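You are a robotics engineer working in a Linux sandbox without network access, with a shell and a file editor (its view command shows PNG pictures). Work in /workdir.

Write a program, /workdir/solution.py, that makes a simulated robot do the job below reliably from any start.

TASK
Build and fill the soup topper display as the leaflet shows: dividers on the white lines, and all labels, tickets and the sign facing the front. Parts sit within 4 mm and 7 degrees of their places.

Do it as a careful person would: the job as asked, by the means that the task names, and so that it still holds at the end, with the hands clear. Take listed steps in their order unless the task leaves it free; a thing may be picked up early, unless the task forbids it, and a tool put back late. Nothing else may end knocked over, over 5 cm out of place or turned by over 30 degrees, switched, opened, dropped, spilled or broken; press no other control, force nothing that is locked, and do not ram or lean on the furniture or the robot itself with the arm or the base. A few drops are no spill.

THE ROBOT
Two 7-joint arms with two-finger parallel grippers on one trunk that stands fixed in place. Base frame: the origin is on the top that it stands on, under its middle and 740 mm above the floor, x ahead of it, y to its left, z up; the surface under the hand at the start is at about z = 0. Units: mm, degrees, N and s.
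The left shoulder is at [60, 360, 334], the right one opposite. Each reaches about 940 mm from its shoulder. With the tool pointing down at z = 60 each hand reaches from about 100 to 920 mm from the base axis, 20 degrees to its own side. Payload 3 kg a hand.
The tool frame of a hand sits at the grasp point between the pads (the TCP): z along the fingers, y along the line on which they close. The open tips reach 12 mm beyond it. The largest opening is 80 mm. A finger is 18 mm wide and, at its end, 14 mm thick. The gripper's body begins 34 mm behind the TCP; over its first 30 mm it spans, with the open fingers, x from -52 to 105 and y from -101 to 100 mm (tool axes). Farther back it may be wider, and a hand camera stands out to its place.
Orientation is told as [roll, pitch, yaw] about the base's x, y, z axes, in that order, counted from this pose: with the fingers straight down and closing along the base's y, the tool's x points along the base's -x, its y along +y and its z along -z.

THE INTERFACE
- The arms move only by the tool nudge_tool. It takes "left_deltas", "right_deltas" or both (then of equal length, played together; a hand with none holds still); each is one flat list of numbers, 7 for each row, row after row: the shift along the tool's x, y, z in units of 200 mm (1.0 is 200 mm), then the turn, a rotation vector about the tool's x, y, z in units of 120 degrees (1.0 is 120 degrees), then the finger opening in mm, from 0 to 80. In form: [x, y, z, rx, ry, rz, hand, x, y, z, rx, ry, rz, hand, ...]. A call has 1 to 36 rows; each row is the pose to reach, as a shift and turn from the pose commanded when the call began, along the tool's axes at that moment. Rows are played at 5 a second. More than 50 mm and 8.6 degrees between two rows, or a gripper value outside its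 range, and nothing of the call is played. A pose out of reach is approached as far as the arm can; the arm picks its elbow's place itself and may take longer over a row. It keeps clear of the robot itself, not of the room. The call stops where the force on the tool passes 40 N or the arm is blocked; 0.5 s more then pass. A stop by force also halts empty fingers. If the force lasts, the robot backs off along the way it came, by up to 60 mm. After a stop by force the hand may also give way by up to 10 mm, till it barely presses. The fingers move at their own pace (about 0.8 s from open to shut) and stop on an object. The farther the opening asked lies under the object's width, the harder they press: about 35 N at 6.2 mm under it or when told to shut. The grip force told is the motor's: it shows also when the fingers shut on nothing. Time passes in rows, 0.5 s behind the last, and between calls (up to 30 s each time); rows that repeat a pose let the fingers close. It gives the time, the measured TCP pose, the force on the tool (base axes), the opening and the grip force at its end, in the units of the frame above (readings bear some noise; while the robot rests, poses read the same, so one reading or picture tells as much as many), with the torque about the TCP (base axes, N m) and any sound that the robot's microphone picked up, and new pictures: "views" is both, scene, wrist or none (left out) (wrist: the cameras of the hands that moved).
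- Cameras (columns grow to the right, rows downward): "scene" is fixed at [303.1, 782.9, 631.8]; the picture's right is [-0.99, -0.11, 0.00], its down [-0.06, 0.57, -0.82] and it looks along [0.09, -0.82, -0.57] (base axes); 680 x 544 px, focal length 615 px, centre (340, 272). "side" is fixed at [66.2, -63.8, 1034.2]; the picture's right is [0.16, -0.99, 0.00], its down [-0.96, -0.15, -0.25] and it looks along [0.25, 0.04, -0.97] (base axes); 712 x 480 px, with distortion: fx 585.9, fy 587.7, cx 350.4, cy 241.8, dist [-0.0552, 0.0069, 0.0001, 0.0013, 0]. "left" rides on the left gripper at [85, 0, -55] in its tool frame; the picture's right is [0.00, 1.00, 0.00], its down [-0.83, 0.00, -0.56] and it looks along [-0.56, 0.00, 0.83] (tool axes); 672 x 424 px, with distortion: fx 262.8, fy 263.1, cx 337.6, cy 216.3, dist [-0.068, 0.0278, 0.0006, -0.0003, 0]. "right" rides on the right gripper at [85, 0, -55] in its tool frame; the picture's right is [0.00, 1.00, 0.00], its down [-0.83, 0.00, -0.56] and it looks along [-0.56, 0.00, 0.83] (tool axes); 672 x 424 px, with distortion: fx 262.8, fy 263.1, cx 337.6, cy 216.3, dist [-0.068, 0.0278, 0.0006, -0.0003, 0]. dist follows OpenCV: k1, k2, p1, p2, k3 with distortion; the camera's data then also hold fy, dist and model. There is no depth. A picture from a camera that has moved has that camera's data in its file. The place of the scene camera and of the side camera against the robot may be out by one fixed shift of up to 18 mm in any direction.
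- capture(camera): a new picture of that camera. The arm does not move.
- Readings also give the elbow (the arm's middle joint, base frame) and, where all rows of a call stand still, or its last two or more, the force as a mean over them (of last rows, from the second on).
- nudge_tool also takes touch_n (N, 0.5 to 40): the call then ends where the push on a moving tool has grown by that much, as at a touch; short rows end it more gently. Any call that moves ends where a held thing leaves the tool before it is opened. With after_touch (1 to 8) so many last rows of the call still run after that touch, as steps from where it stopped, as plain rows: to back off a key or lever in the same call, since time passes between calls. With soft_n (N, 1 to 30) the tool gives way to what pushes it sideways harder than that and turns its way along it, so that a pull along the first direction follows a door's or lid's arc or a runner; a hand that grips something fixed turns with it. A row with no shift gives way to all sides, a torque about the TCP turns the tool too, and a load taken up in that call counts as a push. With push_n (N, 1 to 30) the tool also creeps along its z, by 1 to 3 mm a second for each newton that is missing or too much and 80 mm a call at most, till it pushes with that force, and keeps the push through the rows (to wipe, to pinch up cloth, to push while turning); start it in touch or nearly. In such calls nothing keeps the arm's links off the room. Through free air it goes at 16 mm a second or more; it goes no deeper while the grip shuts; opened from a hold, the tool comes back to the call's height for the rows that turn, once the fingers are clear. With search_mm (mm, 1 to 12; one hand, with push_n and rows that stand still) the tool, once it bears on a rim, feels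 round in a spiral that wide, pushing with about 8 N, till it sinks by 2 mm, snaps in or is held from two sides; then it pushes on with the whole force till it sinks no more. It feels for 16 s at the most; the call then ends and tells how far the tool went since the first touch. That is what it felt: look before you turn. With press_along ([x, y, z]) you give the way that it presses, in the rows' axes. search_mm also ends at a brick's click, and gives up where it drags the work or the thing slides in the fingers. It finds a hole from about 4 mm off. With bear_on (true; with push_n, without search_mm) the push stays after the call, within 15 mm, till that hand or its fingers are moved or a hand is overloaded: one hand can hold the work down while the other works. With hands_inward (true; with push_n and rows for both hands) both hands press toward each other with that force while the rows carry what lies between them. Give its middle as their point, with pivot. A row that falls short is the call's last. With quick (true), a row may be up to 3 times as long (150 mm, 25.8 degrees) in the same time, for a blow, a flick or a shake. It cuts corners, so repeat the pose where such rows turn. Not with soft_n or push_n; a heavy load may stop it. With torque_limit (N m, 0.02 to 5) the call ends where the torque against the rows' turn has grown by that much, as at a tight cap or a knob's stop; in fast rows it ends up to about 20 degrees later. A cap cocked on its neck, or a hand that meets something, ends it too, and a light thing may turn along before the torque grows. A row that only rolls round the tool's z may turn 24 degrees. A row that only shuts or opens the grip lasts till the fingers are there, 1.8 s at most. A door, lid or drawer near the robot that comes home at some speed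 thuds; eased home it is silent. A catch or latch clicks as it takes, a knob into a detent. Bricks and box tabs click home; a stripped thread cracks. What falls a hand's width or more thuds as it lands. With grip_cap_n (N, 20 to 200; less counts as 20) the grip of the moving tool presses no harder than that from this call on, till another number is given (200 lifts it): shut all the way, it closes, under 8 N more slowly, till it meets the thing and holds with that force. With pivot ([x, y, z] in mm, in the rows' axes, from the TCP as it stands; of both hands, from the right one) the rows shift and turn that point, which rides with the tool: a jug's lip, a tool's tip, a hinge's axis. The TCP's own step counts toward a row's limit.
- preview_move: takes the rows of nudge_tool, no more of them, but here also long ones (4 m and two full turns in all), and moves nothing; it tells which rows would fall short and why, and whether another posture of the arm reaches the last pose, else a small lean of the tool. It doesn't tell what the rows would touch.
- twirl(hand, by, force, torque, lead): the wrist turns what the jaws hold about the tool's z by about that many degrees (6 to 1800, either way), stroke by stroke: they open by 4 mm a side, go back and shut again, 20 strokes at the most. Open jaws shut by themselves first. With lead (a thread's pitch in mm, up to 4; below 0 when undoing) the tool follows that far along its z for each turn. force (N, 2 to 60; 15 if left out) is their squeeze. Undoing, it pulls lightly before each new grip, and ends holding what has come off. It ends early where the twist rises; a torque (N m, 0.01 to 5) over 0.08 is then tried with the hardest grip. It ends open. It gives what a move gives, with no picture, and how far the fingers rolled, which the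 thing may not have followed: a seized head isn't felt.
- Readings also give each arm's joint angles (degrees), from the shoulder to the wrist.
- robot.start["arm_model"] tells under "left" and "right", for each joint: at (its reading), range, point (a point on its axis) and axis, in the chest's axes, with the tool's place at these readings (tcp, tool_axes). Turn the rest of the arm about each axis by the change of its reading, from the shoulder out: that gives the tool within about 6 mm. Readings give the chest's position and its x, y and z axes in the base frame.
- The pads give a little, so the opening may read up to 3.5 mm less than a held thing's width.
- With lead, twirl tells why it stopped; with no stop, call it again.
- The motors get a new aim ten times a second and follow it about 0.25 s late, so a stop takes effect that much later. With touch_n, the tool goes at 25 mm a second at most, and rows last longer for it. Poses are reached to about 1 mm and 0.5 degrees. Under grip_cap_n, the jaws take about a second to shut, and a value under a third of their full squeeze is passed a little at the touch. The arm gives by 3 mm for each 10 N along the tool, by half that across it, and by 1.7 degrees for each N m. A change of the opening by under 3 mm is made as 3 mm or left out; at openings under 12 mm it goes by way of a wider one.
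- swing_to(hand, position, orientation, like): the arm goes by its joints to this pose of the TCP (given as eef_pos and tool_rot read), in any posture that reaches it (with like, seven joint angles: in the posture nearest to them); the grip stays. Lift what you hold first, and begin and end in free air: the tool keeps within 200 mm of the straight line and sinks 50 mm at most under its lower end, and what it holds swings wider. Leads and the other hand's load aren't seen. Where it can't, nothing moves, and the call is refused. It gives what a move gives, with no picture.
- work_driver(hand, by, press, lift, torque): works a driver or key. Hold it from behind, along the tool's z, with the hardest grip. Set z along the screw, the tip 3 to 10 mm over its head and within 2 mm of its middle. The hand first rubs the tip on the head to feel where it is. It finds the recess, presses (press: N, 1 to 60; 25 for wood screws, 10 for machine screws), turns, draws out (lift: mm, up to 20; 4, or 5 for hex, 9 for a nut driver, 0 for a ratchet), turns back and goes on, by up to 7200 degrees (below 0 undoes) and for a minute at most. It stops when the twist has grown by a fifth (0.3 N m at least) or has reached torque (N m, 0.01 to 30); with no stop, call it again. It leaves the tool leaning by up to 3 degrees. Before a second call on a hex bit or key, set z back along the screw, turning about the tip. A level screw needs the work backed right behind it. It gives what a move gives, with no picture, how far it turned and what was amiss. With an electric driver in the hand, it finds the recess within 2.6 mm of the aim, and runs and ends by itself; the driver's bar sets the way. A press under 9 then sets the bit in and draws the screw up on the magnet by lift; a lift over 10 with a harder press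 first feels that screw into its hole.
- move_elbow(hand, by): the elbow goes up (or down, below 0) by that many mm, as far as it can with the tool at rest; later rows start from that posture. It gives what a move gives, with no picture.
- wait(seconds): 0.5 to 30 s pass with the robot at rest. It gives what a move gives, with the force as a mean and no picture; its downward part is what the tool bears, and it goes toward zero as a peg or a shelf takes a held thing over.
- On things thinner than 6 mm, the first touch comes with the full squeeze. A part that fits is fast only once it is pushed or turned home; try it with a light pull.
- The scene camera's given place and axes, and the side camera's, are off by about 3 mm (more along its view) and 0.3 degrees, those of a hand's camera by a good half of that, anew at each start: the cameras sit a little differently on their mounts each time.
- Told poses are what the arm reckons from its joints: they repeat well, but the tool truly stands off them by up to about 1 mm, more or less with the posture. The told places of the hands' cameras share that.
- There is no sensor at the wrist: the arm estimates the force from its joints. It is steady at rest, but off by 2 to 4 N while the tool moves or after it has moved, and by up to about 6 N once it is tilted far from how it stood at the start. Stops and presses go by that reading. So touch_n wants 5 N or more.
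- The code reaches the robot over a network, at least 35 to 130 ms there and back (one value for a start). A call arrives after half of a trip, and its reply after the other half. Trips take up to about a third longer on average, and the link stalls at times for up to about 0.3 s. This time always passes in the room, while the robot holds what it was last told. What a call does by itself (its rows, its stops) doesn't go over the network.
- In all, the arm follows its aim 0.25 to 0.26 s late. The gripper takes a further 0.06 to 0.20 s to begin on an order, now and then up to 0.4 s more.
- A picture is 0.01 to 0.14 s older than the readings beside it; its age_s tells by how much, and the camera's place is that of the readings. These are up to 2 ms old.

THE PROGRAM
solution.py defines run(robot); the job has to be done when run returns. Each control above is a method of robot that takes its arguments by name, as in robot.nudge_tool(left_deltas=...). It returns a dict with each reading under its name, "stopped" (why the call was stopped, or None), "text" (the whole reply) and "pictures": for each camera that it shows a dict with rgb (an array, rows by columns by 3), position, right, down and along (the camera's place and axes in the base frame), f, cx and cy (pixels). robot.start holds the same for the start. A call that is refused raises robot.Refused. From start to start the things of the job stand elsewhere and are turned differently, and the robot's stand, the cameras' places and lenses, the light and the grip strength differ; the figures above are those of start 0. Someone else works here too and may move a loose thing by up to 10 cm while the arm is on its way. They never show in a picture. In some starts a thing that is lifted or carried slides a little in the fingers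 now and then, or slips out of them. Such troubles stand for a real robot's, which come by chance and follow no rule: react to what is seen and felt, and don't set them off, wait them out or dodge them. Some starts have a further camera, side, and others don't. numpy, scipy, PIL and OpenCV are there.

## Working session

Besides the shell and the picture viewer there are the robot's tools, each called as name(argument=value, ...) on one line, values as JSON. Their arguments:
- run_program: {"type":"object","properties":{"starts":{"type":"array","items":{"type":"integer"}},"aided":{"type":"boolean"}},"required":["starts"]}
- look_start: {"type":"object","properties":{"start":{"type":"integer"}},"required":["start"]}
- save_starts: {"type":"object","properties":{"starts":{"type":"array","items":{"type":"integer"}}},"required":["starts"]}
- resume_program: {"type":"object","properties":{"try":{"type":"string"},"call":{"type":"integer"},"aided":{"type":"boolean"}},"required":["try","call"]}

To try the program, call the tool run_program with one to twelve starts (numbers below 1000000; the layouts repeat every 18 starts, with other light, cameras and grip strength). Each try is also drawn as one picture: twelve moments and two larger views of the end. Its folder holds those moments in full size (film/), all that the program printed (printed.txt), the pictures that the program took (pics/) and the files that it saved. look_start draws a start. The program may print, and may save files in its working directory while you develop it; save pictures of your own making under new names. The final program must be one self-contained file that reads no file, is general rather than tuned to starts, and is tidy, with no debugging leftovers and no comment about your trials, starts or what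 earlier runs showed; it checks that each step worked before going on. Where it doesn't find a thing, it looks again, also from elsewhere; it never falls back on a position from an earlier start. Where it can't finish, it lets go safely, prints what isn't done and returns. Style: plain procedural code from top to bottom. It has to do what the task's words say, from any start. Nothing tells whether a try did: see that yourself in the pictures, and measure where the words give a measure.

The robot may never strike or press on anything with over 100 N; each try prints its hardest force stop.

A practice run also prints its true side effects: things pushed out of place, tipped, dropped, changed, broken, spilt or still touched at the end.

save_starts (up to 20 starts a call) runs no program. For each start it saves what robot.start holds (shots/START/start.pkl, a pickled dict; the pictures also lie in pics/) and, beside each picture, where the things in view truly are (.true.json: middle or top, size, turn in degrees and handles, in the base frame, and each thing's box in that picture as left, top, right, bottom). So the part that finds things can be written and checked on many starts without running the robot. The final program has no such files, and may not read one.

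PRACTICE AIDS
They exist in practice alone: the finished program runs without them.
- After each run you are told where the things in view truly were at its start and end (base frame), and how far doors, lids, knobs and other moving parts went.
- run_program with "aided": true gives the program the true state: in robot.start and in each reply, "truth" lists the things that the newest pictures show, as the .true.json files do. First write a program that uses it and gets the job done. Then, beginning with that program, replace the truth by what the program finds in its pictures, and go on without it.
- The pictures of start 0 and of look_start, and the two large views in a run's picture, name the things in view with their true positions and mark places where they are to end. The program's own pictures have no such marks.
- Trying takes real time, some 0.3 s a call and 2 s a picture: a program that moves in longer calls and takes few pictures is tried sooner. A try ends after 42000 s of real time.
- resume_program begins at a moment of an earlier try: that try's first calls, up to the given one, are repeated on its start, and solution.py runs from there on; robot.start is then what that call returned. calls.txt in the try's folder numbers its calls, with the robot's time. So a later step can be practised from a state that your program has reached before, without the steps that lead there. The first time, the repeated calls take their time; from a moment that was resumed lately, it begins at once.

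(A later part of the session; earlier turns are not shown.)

```bash
cd /workdir/dev && wc -l p*.py && cat p0_head.py p1_geom.py p2_shapes.py
```

```text
   24 p0_head.py
  106 p1_geom.py
  140 p2_shapes.py
   82 p3_move.py
  310 p4_see.py
  125 p5_room.py
  245 p6_find.py
  133 p7_plan.py
  239 p8_do.py
 1404 total
"""Build and fill the soup topper display.

Everything is found with the hand cameras by fitting solid models to the pictures. Each part is
looked at before it is gripped, measured in the fingers and against the base before it is set in,
and checked once it is let go. Units are mm, degrees and N. A thing's own frame has its origin
under its middle, z up and its front towards -x.
"""
from types import SimpleNamespace

import cv2
import numpy as np
from scipy.ndimage import gaussian_filter1d, maximum_filter1d
from scipy.optimize import least_squares, linear_sum_assignment
from scipy.spatial import cKDTree
from scipy.spatial.transform import Rotation


class Record(SimpleNamespace):
    """Named fields; two records are equal only if they are the same one."""
    __eq__, __ne__, __hash__ = object.__eq__, object.__ne__, object.__hash__


class Setback(Exception):
    """A step went wrong; the program looks at things anew and tries again."""
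# ---------------------------------------------------------------- geometry

def frame(position=(0, 0, 0), angles=(0, 0, 0)):
    """4x4 pose from a position and roll, pitch, yaw; also for arrays of them."""
    angles = np.asarray(angles, float)
    shape = np.broadcast_shapes(np.shape(position), angles.shape)[:-1]
    pose = np.tile(np.eye(4), (*shape, 1, 1))
    pose[..., :3, :3] = Rotation.from_euler("xyz", angles, degrees=True).as_matrix()
    pose[..., :3, 3] = position
    return pose


def apply(pose, points):
    return np.asarray(points, float) @ pose[:3, :3].T + pose[:3, 3]


def raised(pose, height):
    return frame((0, 0, height)) @ pose


def level(pose):
    """The pose set flat on the bench."""
    return frame((*pose[:2, 3], 0), (0, 0, np.degrees(np.arctan2(pose[1, 0], pose[0, 0]))))


def gap(a, b):
    """Distance and angle between two poses."""
    cosine = (np.sum(a[:3, :3] * b[:3, :3]) - 1) / 2
    return float(np.linalg.norm(a[:3, 3] - b[:3, 3])), float(np.degrees(np.arccos(np.clip(cosine, -1, 1))))


def wrap(angle):
    return (angle + 180.0) % 360.0 - 180.0


def unit(vectors):
    return vectors / np.maximum(np.linalg.norm(vectors, axis=-1, keepdims=True), 1e-9)


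def span(middle, width):
    return middle - width / 2, middle + width / 2


def grid(*axes):
    return np.stack(np.meshgrid(*axes, indexing="ij"), -1).reshape(-1, len(axes)).astype(float)


def every_face(centre, normal):
    return True


def top_face(centre, normal):
    return normal[2] > 0.9


def no_face(centre, normal):
    return False


def loft(rings, lit=no_face, tint=(0, 0, 0), step=4.0):
    """A convex solid through stacked rings of corners, with sample points on its edges and faces.

    lit(centre, normal) tells which faces stand out, and tint is the mix of red, green and blue
    in which they are brighter than what lies around them. A row of edges holds a point, the
    edge's direction, the normals of its two faces, whether these are lit, the tint and a weight.
    A row of spots holds a point, its normal, its area and whether it is lit."""
    rings = np.asarray(rings, float)
    count = rings.shape[1]
    corners = rings.reshape(-1, 3)
    faces = [list(range(count))[::-1], list(range(len(corners) - count, len(corners)))]
    for k in range(0, len(corners) - count, count):
        faces += [[k + i, k + (i + 1) % count, k + count + (i + 1) % count, k + count + i] for i in range(count)]
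    centres = np.array([corners[face].mean(0) for face in faces])
    normals = unit(np.array([np.cross(corners[face], corners[np.roll(face, -1)]).sum(0) for face in faces]))
    shown = [bool(lit(centre, normal)) for centre, normal in zip(centres, normals)]
    owner = {(face[i - 1], face[i]): k for k, face in enumerate(faces) for i in range(len(face))}
    edges, spots = [], []
    for (i, j), a in owner.items():
        b = owner[(j, i)]
        if i < j:
            along = corners[j] - corners[i]
            n = max(1, int(np.linalg.norm(along) / step + 0.5))
            shares = (0.35, 0.45, 0.55, 0.65) if count == 4 and n == 1 else (np.arange(n) + 0.5) / n
            edges += [[*(corners[i] + along * share), *unit(along), *normals[a], *normals[b],
                       shown[a], shown[b], *tint, len(shares) ** -0.5] for share in shares]
    for face, centre, normal, show in zip(faces, centres, normals, shown):
        quads = [corners[face]] if len(face) == 4 else [
            np.array([centre, centre, corners[face[i - 1]], corners[face[i]]]) for i in range(len(face))]
        for a, b, c, d in quads:
            area = np.linalg.norm(np.cross(c - a, d - b)) / 2
            nu, nv = [max(1, int(np.linalg.norm(side) / (2 * step) + 0.7)) for side in (c - d, d - a)]
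            spots += [[*((a + (b - a) * u) * (1 - v) + (d + (c - d) * u) * v), *normal, area / (nu * nv), show]
                      for u in (np.arange(nu) + 0.5) / nu for v in (np.arange(nv) + 0.5) / nv]
    return Record(planes=np.c_[normals, (normals * centres).sum(1)], corners=corners,
                           edges=np.array(edges), spots=np.array(spots))


def box(xs, ys, zs, *looks, **options):
    (x0, x1), (y0, y1) = sorted(xs), sorted(ys)
    return loft([[(x0, y0, z), (x1, y0, z), (x1, y1, z), (x0, y1, z)] for z in zs], *looks, **options)


def lathe(profile, *looks, sides, **options):
    turn = np.arange(sides) * 2 * np.pi / sides
    rings = [np.c_[r * np.cos(turn), r * np.sin(turn), np.full(sides, z)] for r, z in profile]
    return loft(rings, *looks, **options)
# ---------------------------------------------------------------- the things and their places

DOWN = np.diag([-1.0, 1.0, -1.0, 1.0])  # the tool with all three angles at zero

BRIGHT, DARK = (0.33, 0.33, 0.33), (-0.33, -0.33, -0.33)
TINT = {"red": (1, -0.5, -0.5), "yellow": (0, 1, -1), "green": (-1.3, 2, -0.7), "teal": (-2.5, 2.5, 0),
        "wood": (1, 0, -1), "white": (0, 0, 1), "paper": (3, 0, -2.7)}
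HUES = {"red": (4, 13, 0.33), "yellow": (45, 10, 0.45), "green": (102, 28, 0.2), "teal": (146, 18, 0.14),
        "wood": (27, 8, 0.2)}  # hue, its leeway, least saturation

FLOOR = 12.0  # top of the base plate
LINES = (-72.0, -36.0, 24.0, 72.0)
LANES = {"green": -54.0, "yellow": -6.0, "red": 48.0}
TICKET_X, SIGN_X, PRODUCT_X, TEETH_X = -79.0, 75.0, 21.5, 43.0

BLOCK_TOP = 10.0
RAILS = (-63.0, -21.0, 21.0, 63.0)
HOLDERS = (-63.0, 0.0, 63.0)
HOLDER_X, STAND_X = -98.0, 98.0

BACK_WALL, RIGHT_WALL, LEFT_EDGE, FRONT_EDGE = 375.0, -600.0, 600.0, -400.0  # of the bench, from the base


def grips_at(point, bearings, width, cost=0.0, spare=12.0):
    """Tool poses in a thing's frame: at one point, from the given bearings and at every pitch."""
    return [Record(pose=frame(point, (0, pitch, bearing)) @ DOWN, width=width, cost=cost, spare=spare)
            for bearing in bearings for pitch in range(-180, 180, 10)]


def model(colour, size, solids, grips=(), squeeze=200, bevel=0.0):
    """A kind of thing. Its first solid is the one that shows its colour; bevel is the radius of its edges."""
    edges = np.vstack([solid.edges for solid in solids])
    spots = np.random.default_rng(0).permutation(solids[0].spots[solids[0].spots[:, 7] > 0])
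    spots[:, 6] *= max(1, len(spots) / 600)
    cloud = np.vstack([edges[:, :3]] + [np.r_[solid.corners, solid.spots[:, :3]] for solid in solids])
    cloud = cloud[np.unique(np.round(cloud / 3), axis=0, return_index=True)[1]]
    bounds = np.array([np.c_[solid.corners.min(0), solid.corners.max(0)].ravel() for solid in solids])
    return Record(colour=colour, size=np.array(size, float), middle=np.array([0, 0, size[2] / 2]),
                           solids=solids, bounds=bounds, cloud=cloud, spots=spots[:600],
                           edges=edges[edges[:, 12:14].any(1)], grips=grips, squeeze=squeeze, bevel=bevel)


def base_model():
    solids = [box((-90, 90), (-100, 100), (0, FLOOR), every_face, DARK, step=7)]
    solids += [box((-40, 40), span(y, 3), (FLOOR - 0.1, FLOOR), top_face, BRIGHT, step=7) for y in LINES]
    for side in (1, -1):
        solids.append(box((side * 53.3, side * 57), (-94, 94), (FLOOR, 30.5), top_face, BRIGHT, step=7))
        solids += [box((side * TEETH_X, side * 53.3), span(y, 7), (FLOOR, 27.6), top_face, BRIGHT)
                   for y in range(-90, 91, 12)]
        solids.append(box(span(SIGN_X, 14.8), span(side * 60, 16.7), (FLOOR, 40.6), top_face, BRIGHT, step=3))
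        solids.append(box(span(SIGN_X, 7.1), span(side * 60, 9.2), (40.5, 40.6), top_face, DARK, step=3))
    for y in LANES.values():
        solids.append(box(span(TICKET_X, 10.9), span(y, 39.7), (FLOOR, 23.4), top_face, BRIGHT))
        solids.append(box(span(TICKET_X, 4.4), span(y, 33.3), (23.3, 23.4), top_face, DARK))
    kind = model("dark", (180, 200, FLOOR), solids)
    x, z = np.abs(kind.edges[:, 0]), kind.edges[:, 2]
    kind.edges = kind.edges[~((x > 52) & (x < 54) & (z > 20))]  # where the teeth meet the walls
    return kind


def block_model():
    solids = [box((-115, 115), (-90, 90), (0, BLOCK_TOP), every_face, TINT["wood"], step=8)]
    solids += [box((-30, 30), span(y, 13), (BLOCK_TOP, 20)) for y in RAILS]
    solids += [box(span(HOLDER_X, 12), span(y, 41), (BLOCK_TOP, 20)) for y in HOLDERS]
    solids += [box(span(STAND_X, 15), span(y, 17), (BLOCK_TOP, 36)) for y in (-60, 60)]
    return model("wood", (230, 180, BLOCK_TOP), solids)


def leaflet_model():
    rings = [[(x0, -210, z), (x1, -210, z), (x1, 210, z), (x0, 210, z)] for x0, x1, z in ((-96, 96, 0), (68, 76, 265))]
    return model("paper", (192, 420, 265), [loft(rings, lambda c, n: n[0] < -0.5, TINT["paper"], step=12)])


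def divider_model():
    solids = [box((-52, 52), (-2, 2), (0, 38), every_face, TINT["white"])]
    grips = [grip for x in (0, -25, 25) for grip in grips_at((x, 0, 31), (0, 180), 4, abs(x))]
    return model("white", (104, 4, 38), solids, grips)


def ticket_model(colour):
    solid = box((-1.5, 1.5), (-16, 16), (0, 40), every_face, TINT[colour], step=2.5)
    grips = grips_at((0, 0, 35), (90, -90), 3) + grips_at((0, 0, 35), (0, 180), 32, 40, spare=8)
    return model(colour, (3, 32, 40), [solid], grips)


def sign_model():
    solids = [box((-3, 3), (-85, 85), (102, 146), every_face, TINT["teal"])]
    solids += [box((-3, 3), span(y, 8), (0, 102), every_face, BRIGHT) for y in (-60, 60)]
    grips = [grip for side in (1, -1) for grip in grips_at((0, side * 25, 134), (-90 * side,), 6, spare=24)]
    return model("teal", (6, 170, 146), solids, grips)


def carton_model(colour, width, height):
    solid = box((-20, 20), span(0, width), (0, height), lambda c, n: n[0] < 0.5, TINT[colour])
    grips = grips_at((0, 0, height - 8), (0, 180), width, spare=14)
    grips += grips_at((0, 0, height - 8), (90, -90), 40, 15, spare=14)
    return model(colour, (40, width, height), [solid], grips, squeeze=20)


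def bottle_model():
    def unlabelled(centre, normal):
        return not (16 < centre[2] < 63 and normal[0] < -np.cos(np.radians(67.5)))

    profile = [(18, 0), (20, 3), (20, 16), (20, 63), (20, 70), (15.3, 82), (11, 89)]
    body = lathe(profile, unlabelled, TINT["red"], sides=32, step=5)
    cap = lathe([(12.3, 89), (12.3, 106)], every_face, DARK, sides=24)
    body.spots = body.spots[body.spots[:, 2] < 82]  # the cap hides the neck
    grips = [grip for bearing in range(-180, 180, 20)  # the label's edge shows best from a little aside
             for grip in grips_at((0, 0, 105), (bearing,), 24.6, abs(abs(bearing) - 40) / 2, spare=14)]
    return model("red", (40, 40, 106), [body, cap], grips)


BASE, BLOCK, LEAFLET, DIVIDER, SIGN = base_model(), block_model(), leaflet_model(), divider_model(), sign_model()
PLATE = model("dark", BASE.size, BASE.solids[:1])
TICKETS = {colour: ticket_model(colour) for colour in LANES}
HERB, CROUTON, BOTTLE = carton_model("green", 28, 62), carton_model("yellow", 52, 92), bottle_model()
PRODUCTS = {"herb carton": HERB, "crouton carton": CROUTON, "chili bottle": BOTTLE}
ARM_FOOT = model(None, (150, 150, 400), [lathe([(72, 0), (58, 80), (58, 400)], sides=20, step=8)])
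MAST = model(None, (110, 110, 900), [lathe([(52, 0), (52, 45), (45, 105)], sides=16, step=8),
                                     box((-130, 45), (-36, 36), (50, 110), step=8),
                                     box((-90, -25), (-25, 25), (110, 900), step=12)])


def new_thing(name, kind, pose=None, on=None):
    """A thing on the bench. If the base or block carries it, on is that one and place its seat there.
    If a hand holds it, in_tool is its pose in that hand. Its pose is None while it is lost."""
    return Record(name=name, kind=kind, pose=pose, last_pose=pose, on=on, place=None,
                           hand=None, in_tool=None, taken=None, grip=None, views=[])


def put(cell, thing, pose):
    """Note a new pose of a thing, and of all that it carries."""
    for other in cell.things:
        if other.on is thing and other.pose is not None:
            put(cell, other, pose @ np.linalg.inv(thing.last_pose) @ other.pose)
    thing.pose = thing.last_pose = pose


def others(cell, *but):
    return [thing for thing in cell.things if thing.pose is not None and thing not in but]
```

```bash
cd /workdir/dev && cat p3_move.py p4_see.py
```

```text
# ---------------------------------------------------------------- moving the arms

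SIDE = {"left": 1, "right": -1}
OTHER = {"left": "right", "right": "left"}


def tool_at(station):
    """Tool pose of a station: x, y, z, roll, pitch and a yaw that is not wrapped."""
    return frame(station[:3], station[3:]) @ DOWN


def tool_now(cell, hand):
    return tool_at([*cell.readings[hand + "_eef_pos"], *cell.readings[hand + "_tool_rot"]])


def station_of(cell, hand, pose, roll_joint=-45.0):
    """The station of a tool pose whose yaw keeps the last joint nearest to the given angle."""
    angles = Rotation.from_matrix((pose @ DOWN)[:3, :3]).as_euler("xyz", degrees=True)
    outward = apply(pose, (0, 0, -200)) - cell.shoulder[hand]
    middle = np.degrees(np.arctan2(outward[1], outward[0])) + SIDE[hand] * roll_joint
    return np.r_[pose[:3, 3], angles[:2], middle + wrap(angles[2] - middle)]


def station_now(cell, hand):
    return station_of(cell, hand, tool_now(cell, hand), cell.readings[hand + "_joint angles"][6])


def between(stations, step, turn):
    """Stations along a path, without its first, no farther apart than step and turn."""
    path = []
    for a, b in zip(stations, stations[1:]):
        change = np.subtract(b, a)
        count = int(max(np.linalg.norm(change[:3]) / step, np.linalg.norm(change[3:]) / turn)) + 1
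        path += [a + change * (k + 1) / count for k in range(count)]
    return path


def rows_for(cell, hand, path):
    back = np.linalg.inv(tool_now(cell, hand))
    rows = []
    for station in path:
        local = back @ tool_at(station)
        turn = Rotation.from_matrix(local[:3, :3]).as_rotvec(degrees=True)
        rows += [*local[:3, 3] / 200, *turn / 120, cell.opening[hand]]
    return {hand + "_deltas": [float(value) for value in rows]}


def move(cell, hand, stations, step=40.0, **options):
    """Go through the stations; True if the hand got to the last one without a stop."""
    cell.parked[hand] = False
    path = between([station_now(cell, hand), *stations], step, 7.5)
    path.append(path[-1])
    while path:
        count = len(path) if len(path) <= 22 else 20
        cell.readings = cell.robot.nudge_tool(**rows_for(cell, hand, path[:count]), **options)
        for thing in cell.things:
            if thing.hand == hand:
                put(cell, thing, tool_now(cell, hand) @ thing.in_tool)
        shift, turn = gap(tool_now(cell, hand), tool_at(path[count - 1]))
        if cell.readings["stopped"] or shift > 3 or turn > 2.5:
            log("   move ended", hand, shift, turn, path[count - 1], cell.readings[hand + "_joint angles"])  #dev
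            return False
        path = path[count:]
    return True


def set_fingers(cell, hand, opening, **options):
    """Open or shut the fingers on the spot; gives the opening that they end with."""
    cell.opening[hand] = float(np.clip(opening, 0, 80))
    rows = rows_for(cell, hand, [station_now(cell, hand)] * 3)
    cell.readings = cell.robot.nudge_tool(**rows, **options)
    return cell.readings[hand + "_grip_width"]


def in_reach(cell, hand, stations):
    path = between([station_now(cell, hand), *stations], 400.0, 60.0)
    try:
        text = cell.robot.preview_move(**rows_for(cell, hand, path))["text"]
    except cell.robot.Refused:
        return False
    if "fall short" in text: log("   preview:", len(path), text[:170])  #dev
    return "fall short" not in text
# ---------------------------------------------------------------- seeing

STANDING = (25, 25, 0.8, 0.2, 0.2, 20)  # how far x, y, z and the three angles may be from the guess
LEANING = (10, 10, 0.8, 2.0, 2.0, 6)
FILL = {"wood": 15, "dark": 11, "paper": 31}  # pixels: print and small parts are closed over


def grey_of(rgb):
    """The colour that grey has in a picture, which is mostly bench."""
    pixels = rgb[::4, ::4].reshape(-1, 3) + 1.0
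    return np.median(pixels / pixels.mean(1, keepdims=True), 0)


def finger_solids(opening):
    """The parts of the hand that its camera sees."""
    inner = opening / 2
    return [box((-x, x), (side * (inner + y0), side * (inner + y1)), zs, step=100)
            for x, y0, y1, zs in ((10, 0, 15, (-9, 12.5)), (11, 3, 22, (-22, -8)), (12, 8, 30, (-40, -20)))
            for side in (1, -1)] + [box((-16, 16), (-100, 100), (-70, -34), step=100)]


def told_camera(picture):
    camera = frame(picture["position"])
    camera[:3, :3] = Rotation.from_matrix(np.c_[picture["right"], picture["down"], picture["along"]]).as_matrix()
    return camera


def make_view(cell, hand, picture):
    told = told_camera(picture)
    grey = cell.grey.setdefault(hand, grey_of(picture["rgb"]))
    return Record(
        hand=hand, rgb=picture["rgb"], gain=np.float32(1 / (grey * np.median(picture["rgb"][::4, ::4]))),
        told=told, camera=told @ cell.correction[hand], tool=told @ np.linalg.inv(cell.mount[hand]),
        lens=(picture["f"], picture.get("fy", picture["f"]), picture["cx"] - 0.5, picture["cy"] - 0.5),
        dist=picture.get("dist", (0,) * 5), fingers=finger_solids(cell.readings[hand + "_grip_width"]), evidence={})


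def look(cell, hand):
    return make_view(cell, hand, cell.robot.capture(camera=hand)["pictures"][hand])


def project(view, points, camera=None):
    """Pixels of points in the base frame; points behind the camera land far outside."""
    camera = view.camera if camera is None else camera
    local = (points - camera[:3, 3]) @ camera[:3, :3]
    depth = np.maximum(local[..., 2], 1e-3)
    x, y = np.clip(local[..., 0] / depth, -3, 3), np.clip(local[..., 1] / depth, -3, 3)
    (fx, fy, cx, cy), (k1, k2, p1, p2, k3) = view.lens, view.dist
    r = x * x + y * y
    scale = np.maximum(1 + r * (k1 + r * (k2 + r * k3)), 0.7)
    x, y = x * scale + 2 * p1 * x * y + p2 * (r + 2 * x * x), y * scale + p1 * (r + 2 * y * y) + 2 * p2 * x * y
    return np.stack([fx * x + cx, fy * y + cy], -1)


def sample(image, pixels, method=cv2.INTER_LINEAR):
    pixels = np.asarray(pixels, np.float32)
    return cv2.remap(image, pixels[..., 0], pixels[..., 1], method)


def evidence(view, colour):
    """For each pixel, from 0 to 1: how much it looks like the colour."""
    if colour not in view.evidence:
        rgb = cv2.GaussianBlur(view.rgb * view.gain, (0, 0), 2.0 if colour == "paper" else 0.8)
        hue, saturation, value = cv2.split(cv2.cvtColor(rgb, cv2.COLOR_RGB2HSV))
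        if colour in HUES:
            middle, leeway, least = HUES[colour]
            terms = [(leeway - np.abs(wrap(hue - middle))) / 4, (saturation - least) / 0.1, (value - 0.12) / 0.08]
        elif colour == "paper":
            warmth = (rgb[..., 0] - rgb[..., 2]) / (value + 0.01)
            terms = [(warmth - 0.035) / 0.03, (0.16 - saturation) / 0.05, (value - 0.7) / 0.2]
        elif colour == "dark":
            around = cv2.morphologyEx(value, cv2.MORPH_CLOSE, np.ones((45, 45)))
            terms = [(0.72 - value / (around + 0.01)) / 0.2, (0.85 - value) / 0.2, (0.25 - saturation) / 0.1]
        else:
            around = cv2.blur(rgb[..., 2], (81, 81))
            terms = [(rgb[..., 2] / (around + 0.01) - 1.12) / 0.15, (0.22 - saturation) / 0.1]
        found = np.uint8(255 * np.prod(np.clip(np.array(terms) + 0.5, 0, 1), 0))
        filled = cv2.getStructuringElement(cv2.MORPH_ELLIPSE, (FILL.get(colour, 1),) * 2)
        view.evidence[colour] = cv2.morphologyEx(found, cv2.MORPH_CLOSE, filled)
    return view.evidence[colour] / np.float32(255)


def open_area(cell, view, thing, place):
    """1 where the picture can tell about a thing at that place, 0 where something else is in the way."""
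    area = np.ones(view.rgb.shape[:2], np.float32)
    area[-24:] = 0
    eye = view.camera[:3, 3]
    covers = [(view.fingers, view.tool)]
    for other in others(cell, thing, cell.base, cell.block, cell.leaflet):
        nearer = np.linalg.norm(apply(other.pose, other.kind.middle) - eye) < np.linalg.norm(place - eye)
        if nearer or other.kind.colour == thing.kind.colour or other.on is thing:
            covers.append((other.kind.solids, other.pose))
    for solids, pose in covers:
        for solid in solids:
            corners = apply(pose, solid.corners)
            if np.min((corners - eye) @ view.camera[:3, 2]) > 5:
                hull = cv2.convexHull(np.int32(np.round(project(view, corners))))
                cv2.fillConvexPoly(area, hull, 0)
                cv2.polylines(area, [hull], True, 0, 3)
    return area


def coverage(views, images, kind, poses):
    """For each pose, the sum of the images over the pixels that the thing's colour would cover."""
    spots = kind.spots
    turned = poses[:, :3, :3].transpose(0, 2, 1)
    points, normals = spots[:, :3] @ turned + poses[:, None, :3, 3], spots[:, 3:6] @ turned
    total = np.zeros(len(poses))
    for view, image in zip(views, images):
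        rays = view.camera[:3, 3] - points
        facing = np.maximum((rays * normals).sum(-1), 0) / np.linalg.norm(rays, axis=-1) ** 3
        total += (sample(image, project(view, points)) * facing) @ spots[:, 6] * view.lens[0] ** 2
    return total


def votes(cell, views, thing, place):
    """Images that are 1 on the thing's colour, -1 beside it, and 0 where nothing can be told."""
    return [(2 * evidence(view, thing.kind.colour) - 1) * open_area(cell, view, thing, place) for view in views]


def colour_match(cell, views, thing, pose):
    """The share of the thing's pixels that have its colour, and how many pixels can be seen."""
    areas = [open_area(cell, view, thing, apply(pose, thing.kind.middle)) for view in views]
    found = [evidence(view, thing.kind.colour) * area for view, area in zip(views, areas)]
    seen = coverage(views, areas, thing.kind, pose[None])[0]
    return coverage(views, found, thing.kind, pose[None])[0] / max(seen, 1.0), seen


def climb(views, images, kind, pose, anchor, steps, rounds=3):
    """Shift and turn a pose about the anchor's axes, in ever finer steps, to the best coverage."""
    moves = grid(*[(0, -step, step) if step else (0,) for step in steps])
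    for _ in range(rounds):
        for _ in range(8):
            shifts = frame(moves[:, :3], moves[:, 3:])
            poses = anchor @ shifts @ np.linalg.inv(anchor) @ pose
            scores = coverage(views, images, kind, poses)
            best = int(np.argmax(scores))
            pose, anchor = poses[best], anchor @ shifts[best]
            if best == 0:
                break
        moves = moves / 2
    return scores[best], pose


def best_turn(views, images, kind, pose):
    """The best of all turns of a thing about the vertical, each shifted to where it fits best."""
    for step in (max(8, kind.size.max() / 10), 3):
        centre = frame(apply(pose, kind.middle))
        moves = grid((0, -step, step), (0, -step, step), (0,), (0,), (0,), np.arange(0, 360, 15))
        poses = centre @ frame(moves[:, :3], moves[:, 3:]) @ np.linalg.inv(centre) @ pose
        pose = poses[np.argmax(coverage(views, images, kind, poses))]
        score, pose = climb(views, images, kind, pose, frame(apply(pose, kind.middle)), (step, step, 0, 0, 0, 8), 2)
    return score, pose


def likely_places(cell, views, thing, height, region, count):
    """The places in a region (least and most x and y) where the thing's colour gathers."""
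    xs, ys = np.arange(*region[0], 5.0), np.arange(*region[1], 5.0)
    points = grid(xs, ys, (height,)).reshape(len(xs), len(ys), 3)
    found, seen = 0, 0
    for view in views:
        area, pixels = open_area(cell, view, thing, view.camera[:3, 3]), project(view, points)
        found = found + sample(evidence(view, thing.kind.colour) * area, pixels)
        seen = seen + sample(area, pixels)
    share = cv2.GaussianBlur(np.float32(found / (seen + 0.5)), (0, 0), np.median(thing.kind.size) / 20)
    peaks = np.argwhere((share >= cv2.dilate(share, np.ones((7, 7)))) & (share > 0.08))
    return [points[i, j] for i, j in sorted(peaks, key=lambda p: -share[p[0], p[1]])[:count]]


def hidden(eye, points, solids, pose, grow):
    """Which points lie behind one of the solids, as seen from the eye."""
    eye, rays = (eye - pose[:3, 3]) @ pose[:3, :3], (points - eye) @ pose[:3, :3]
    covered = np.zeros(len(points), bool)
    for solid in solids:
        normals = solid.planes[:, :3]
        rate = rays @ normals.T
        rate[np.abs(rate) < 1e-9] = 1e-9
        reach = (solid.planes[:, 3] + grow - normals @ eye) / rate
        covered |= np.where(rate < 0, reach, 0).max(1) < np.minimum(np.where(rate > 0, reach, 1).min(1), 1)
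    return covered


def outline(cell, view, thing, pose):
    """The edge points of a thing that the view can show, each with its lit side to the left.

    Of a held thing, which is close to the camera, the creases between its faces count too."""
    edges, eye = thing.kind.edges, view.camera[:3, 3]
    points = apply(pose, edges[:, :3])
    rays = unit(eye - points) @ pose[:3, :3]
    first = ((edges[:, 6:9] * rays).sum(1) > 0.02) & (edges[:, 12] > 0)
    second = ((edges[:, 9:12] * rays).sum(1) > 0.02) & (edges[:, 13] > 0)
    pixels = project(view, points)
    height, width = view.rgb.shape[:2]
    crease = first & second & ((edges[:, 6:9] * edges[:, 9:12]).sum(1) < 0.5) & (thing.hand is not None)
    keep = ((first != second) | crease) & (pixels > 6).all(1) & (pixels < (width - 6, height - 8)).all(1)
    edges = edges.copy()
    both = edges[:, 6:9] + edges[:, 9:12]
    outward = unit(np.where(crease[:, None], both, np.cross(edges[:, 3:6], rays)))
    edges[:, :3] += thing.kind.bevel * (outward * np.sign((outward * both).sum(1, keepdims=True)) - both)
    upper = edges[:, 9:12] @ pose[2, :3] > edges[:, 6:9] @ pose[2, :3]
    edges[np.where(crease, upper, second), 3:6] *= -1
    covers = [(thing.kind.solids, pose, -0.5), (view.fingers, view.tool, 0.5)]
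    covers += [(other.kind.solids, other.pose, 1.2) for other in others(cell, thing)]
    for solids, place, grow in covers:
        keep[keep] = ~hidden(eye, points[keep], solids, place, grow)
    return edges[keep]


def edge_normals(view, edges, pose):
    points = apply(pose, edges[:, :3])
    pixels = project(view, points)
    along = unit(project(view, points + 0.1 * edges[:, 3:6] @ pose[:3, :3].T) - pixels)
    return pixels, along, np.c_[-along[:, 1], along[:, 0]]


def edge_slopes(view, edges, pose, offsets):
    """How steeply the tint falls off at each offset, in steps of half a pixel, across each edge point."""
    pixels, along, normal = edge_normals(view, edges, pose)
    lines = pixels[:, None] + normal[:, None] * offsets[None, :, None]
    image = view.rgb * view.gain
    profile = sum(sample(image, lines + k * along[:, None], cv2.INTER_CUBIC) for k in (-1, 0, 1)) / 3
    return pixels, normal, -2 * gaussian_filter1d((profile * edges[:, None, 14:17]).sum(-1), 1.2, axis=1, order=1)


def edge_weights(slope):
    """From 0 to 1: how much of an edge a slope is; one that is darker on its lit side counts half."""
    return np.clip(slope / 0.1, 0, 1) + np.clip(-slope / 0.2, 0, 0.5)


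def find_edges(view, edges, pose, reach, either=False):
    """Search across each edge point; gives the pixels found, the normals there and their weights.

    With either, edges that are darker on their lit side are found too."""
    offsets = np.arange(-reach - 2.5, reach + 2.51, 0.5)
    pixels, normal, slope = edge_slopes(view, edges, pose, offsets)
    size = np.maximum(slope, -0.5 * slope) if either else slope
    peaks = np.where(size >= maximum_filter1d(size, 3, axis=1), size, 0)
    best = (peaks * np.exp(-0.5 * (offsets / reach) ** 2))[:, 4:-4].argmax(1) + 4
    rows = np.arange(len(edges))
    before, peak, after = size[rows, best - 1], peaks[rows, best], size[rows, best + 1]
    offset = offsets[best] + np.clip(0.25 * (before - after) / np.minimum(before - 2 * peak + after, -1e-6), -0.3, 0.3)
    return pixels + normal * offset[:, None], normal, np.where(peak > 0.025, edge_weights(slope[rows, best]), 0)


def fit(cell, views, thing, guess, spread, anchor=None, reaches=(6, 4, 2.5, 1.5, 1.5), start=np.zeros(6)):
    """Fit a thing's edges to the pictures; gives its pose and the share of its edges that were found.

    spread tells how far it may be from the guess, along and about the axes of the anchor.
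    A seventh unknown is by how many pixels blur makes the lit faces swell."""
    anchor = frame(guess[:3, 3]) if anchor is None else anchor
    local = np.linalg.inv(anchor) @ guess
    state, prior, support = np.r_[start, 0.0], 1 / np.square([*spread, 0.5]), 0.0
    for k, reach in enumerate(reaches):
        trials = state[:6] + np.r_[np.zeros((1, 6)), 0.01 * np.eye(6)]
        trials = anchor @ frame(trials[:, :3], trials[:, 3:]) @ local
        if k % 2 == 0:
            outlines = [(view, outline(cell, view, thing, trials[0])) for view in views]
            outlines = [(view, edges) for view, edges in outlines if len(edges)]
        if sum(len(edges) for _, edges in outlines) < 6:
            return guess, 0.0
        errors, weights = [], []
        for view, edges in outlines:
            pixels, normal, weight = find_edges(view, edges, trials[0], reach, thing.hand is not None)
            errors.append([((project(view, apply(trial, edges[:, :3])) - pixels) * normal).sum(1) for trial in trials])
            weights.append(weight)
        errors, weights = np.hstack(errors), np.concatenate(weights)
        slopes = np.c_[(errors[1:] - errors[0]).T / 0.01, np.ones(len(weights))]
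        errors, step = errors[0] + state[6], np.zeros(7)
        for scale in (reach, reach / 2, reach / 4, reach / 4):
            trust = weights / (1 + ((errors + slopes @ step) / scale) ** 2) / 0.5 ** 2
            step = -np.linalg.solve(slopes.T * trust @ slopes + np.diag(prior), slopes.T * trust @ errors + prior * state)
        state += step
        worth = np.concatenate([edges[:, 17] for _, edges in outlines])
        support = (worth * np.minimum(1.2 * weights, 1)) @ (np.abs(errors + slopes @ step) < 1) / worth.sum()
    fit.swell = state[6]  #dev
    return anchor @ frame(state[:3], state[3:6]) @ local, support


def best_shifts(cell, view, thing, guess, anchor, axes):
    """For a grid of shifts and turns about the anchor's axes: how well the edges then meet the picture's."""
    edges, offsets, moves = outline(cell, view, thing, guess), np.arange(-60, 60.1, 0.5), grid(*axes)
    if len(edges) < 6:
        return moves[:1]
    pixels, normal, slope = edge_slopes(view, edges, guess, offsets)
    strength = gaussian_filter1d(edge_weights(slope), 2.5, axis=1) * edges[:, 17:18]
    poses = anchor @ frame(moves[:, :3], moves[:, 3:]) @ np.linalg.inv(anchor) @ guess
    moved = project(view, edges[:, :3] @ poses[:, :3, :3].transpose(0, 2, 1) + poses[:, None, :3, 3])
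    index = np.clip(np.round(2 * (((moved - pixels) * normal).sum(-1) - offsets[0])), 0, len(offsets) - 1)
    scores = strength[np.arange(len(edges)), index.astype(int)].sum(1)
    best = []
    for _ in range(3):
        best.append(moves[np.argmax(scores)])
        scores[np.linalg.norm(moves - best[-1], axis=1) < 3] = 0
    return best


def search(cell, views, thing, region, rests=(np.eye(4),), count=4):
    """The pose on the bench, in one of the ways it may rest, that explains the pictures best."""
    best = (0.0, None)
    for rest in rests:
        height = np.average(apply(rest, thing.kind.spots[:, :3])[:, 2], weights=thing.kind.spots[:, 6])
        for place in likely_places(cell, views, thing, height, region, count):
            images = votes(cell, views, thing, place)
            pose = frame((*place[:2], 0)) @ rest
            if thing.kind is LEAFLET:
                found = climb(views, images, thing.kind, pose, frame(place), (30, 30, 0, 0, 0, 6), 4)
            else:
                found = best_turn(views, images, thing.kind, pose)
            best = max(best, found, key=lambda pair: pair[0])
    return best[1]
```

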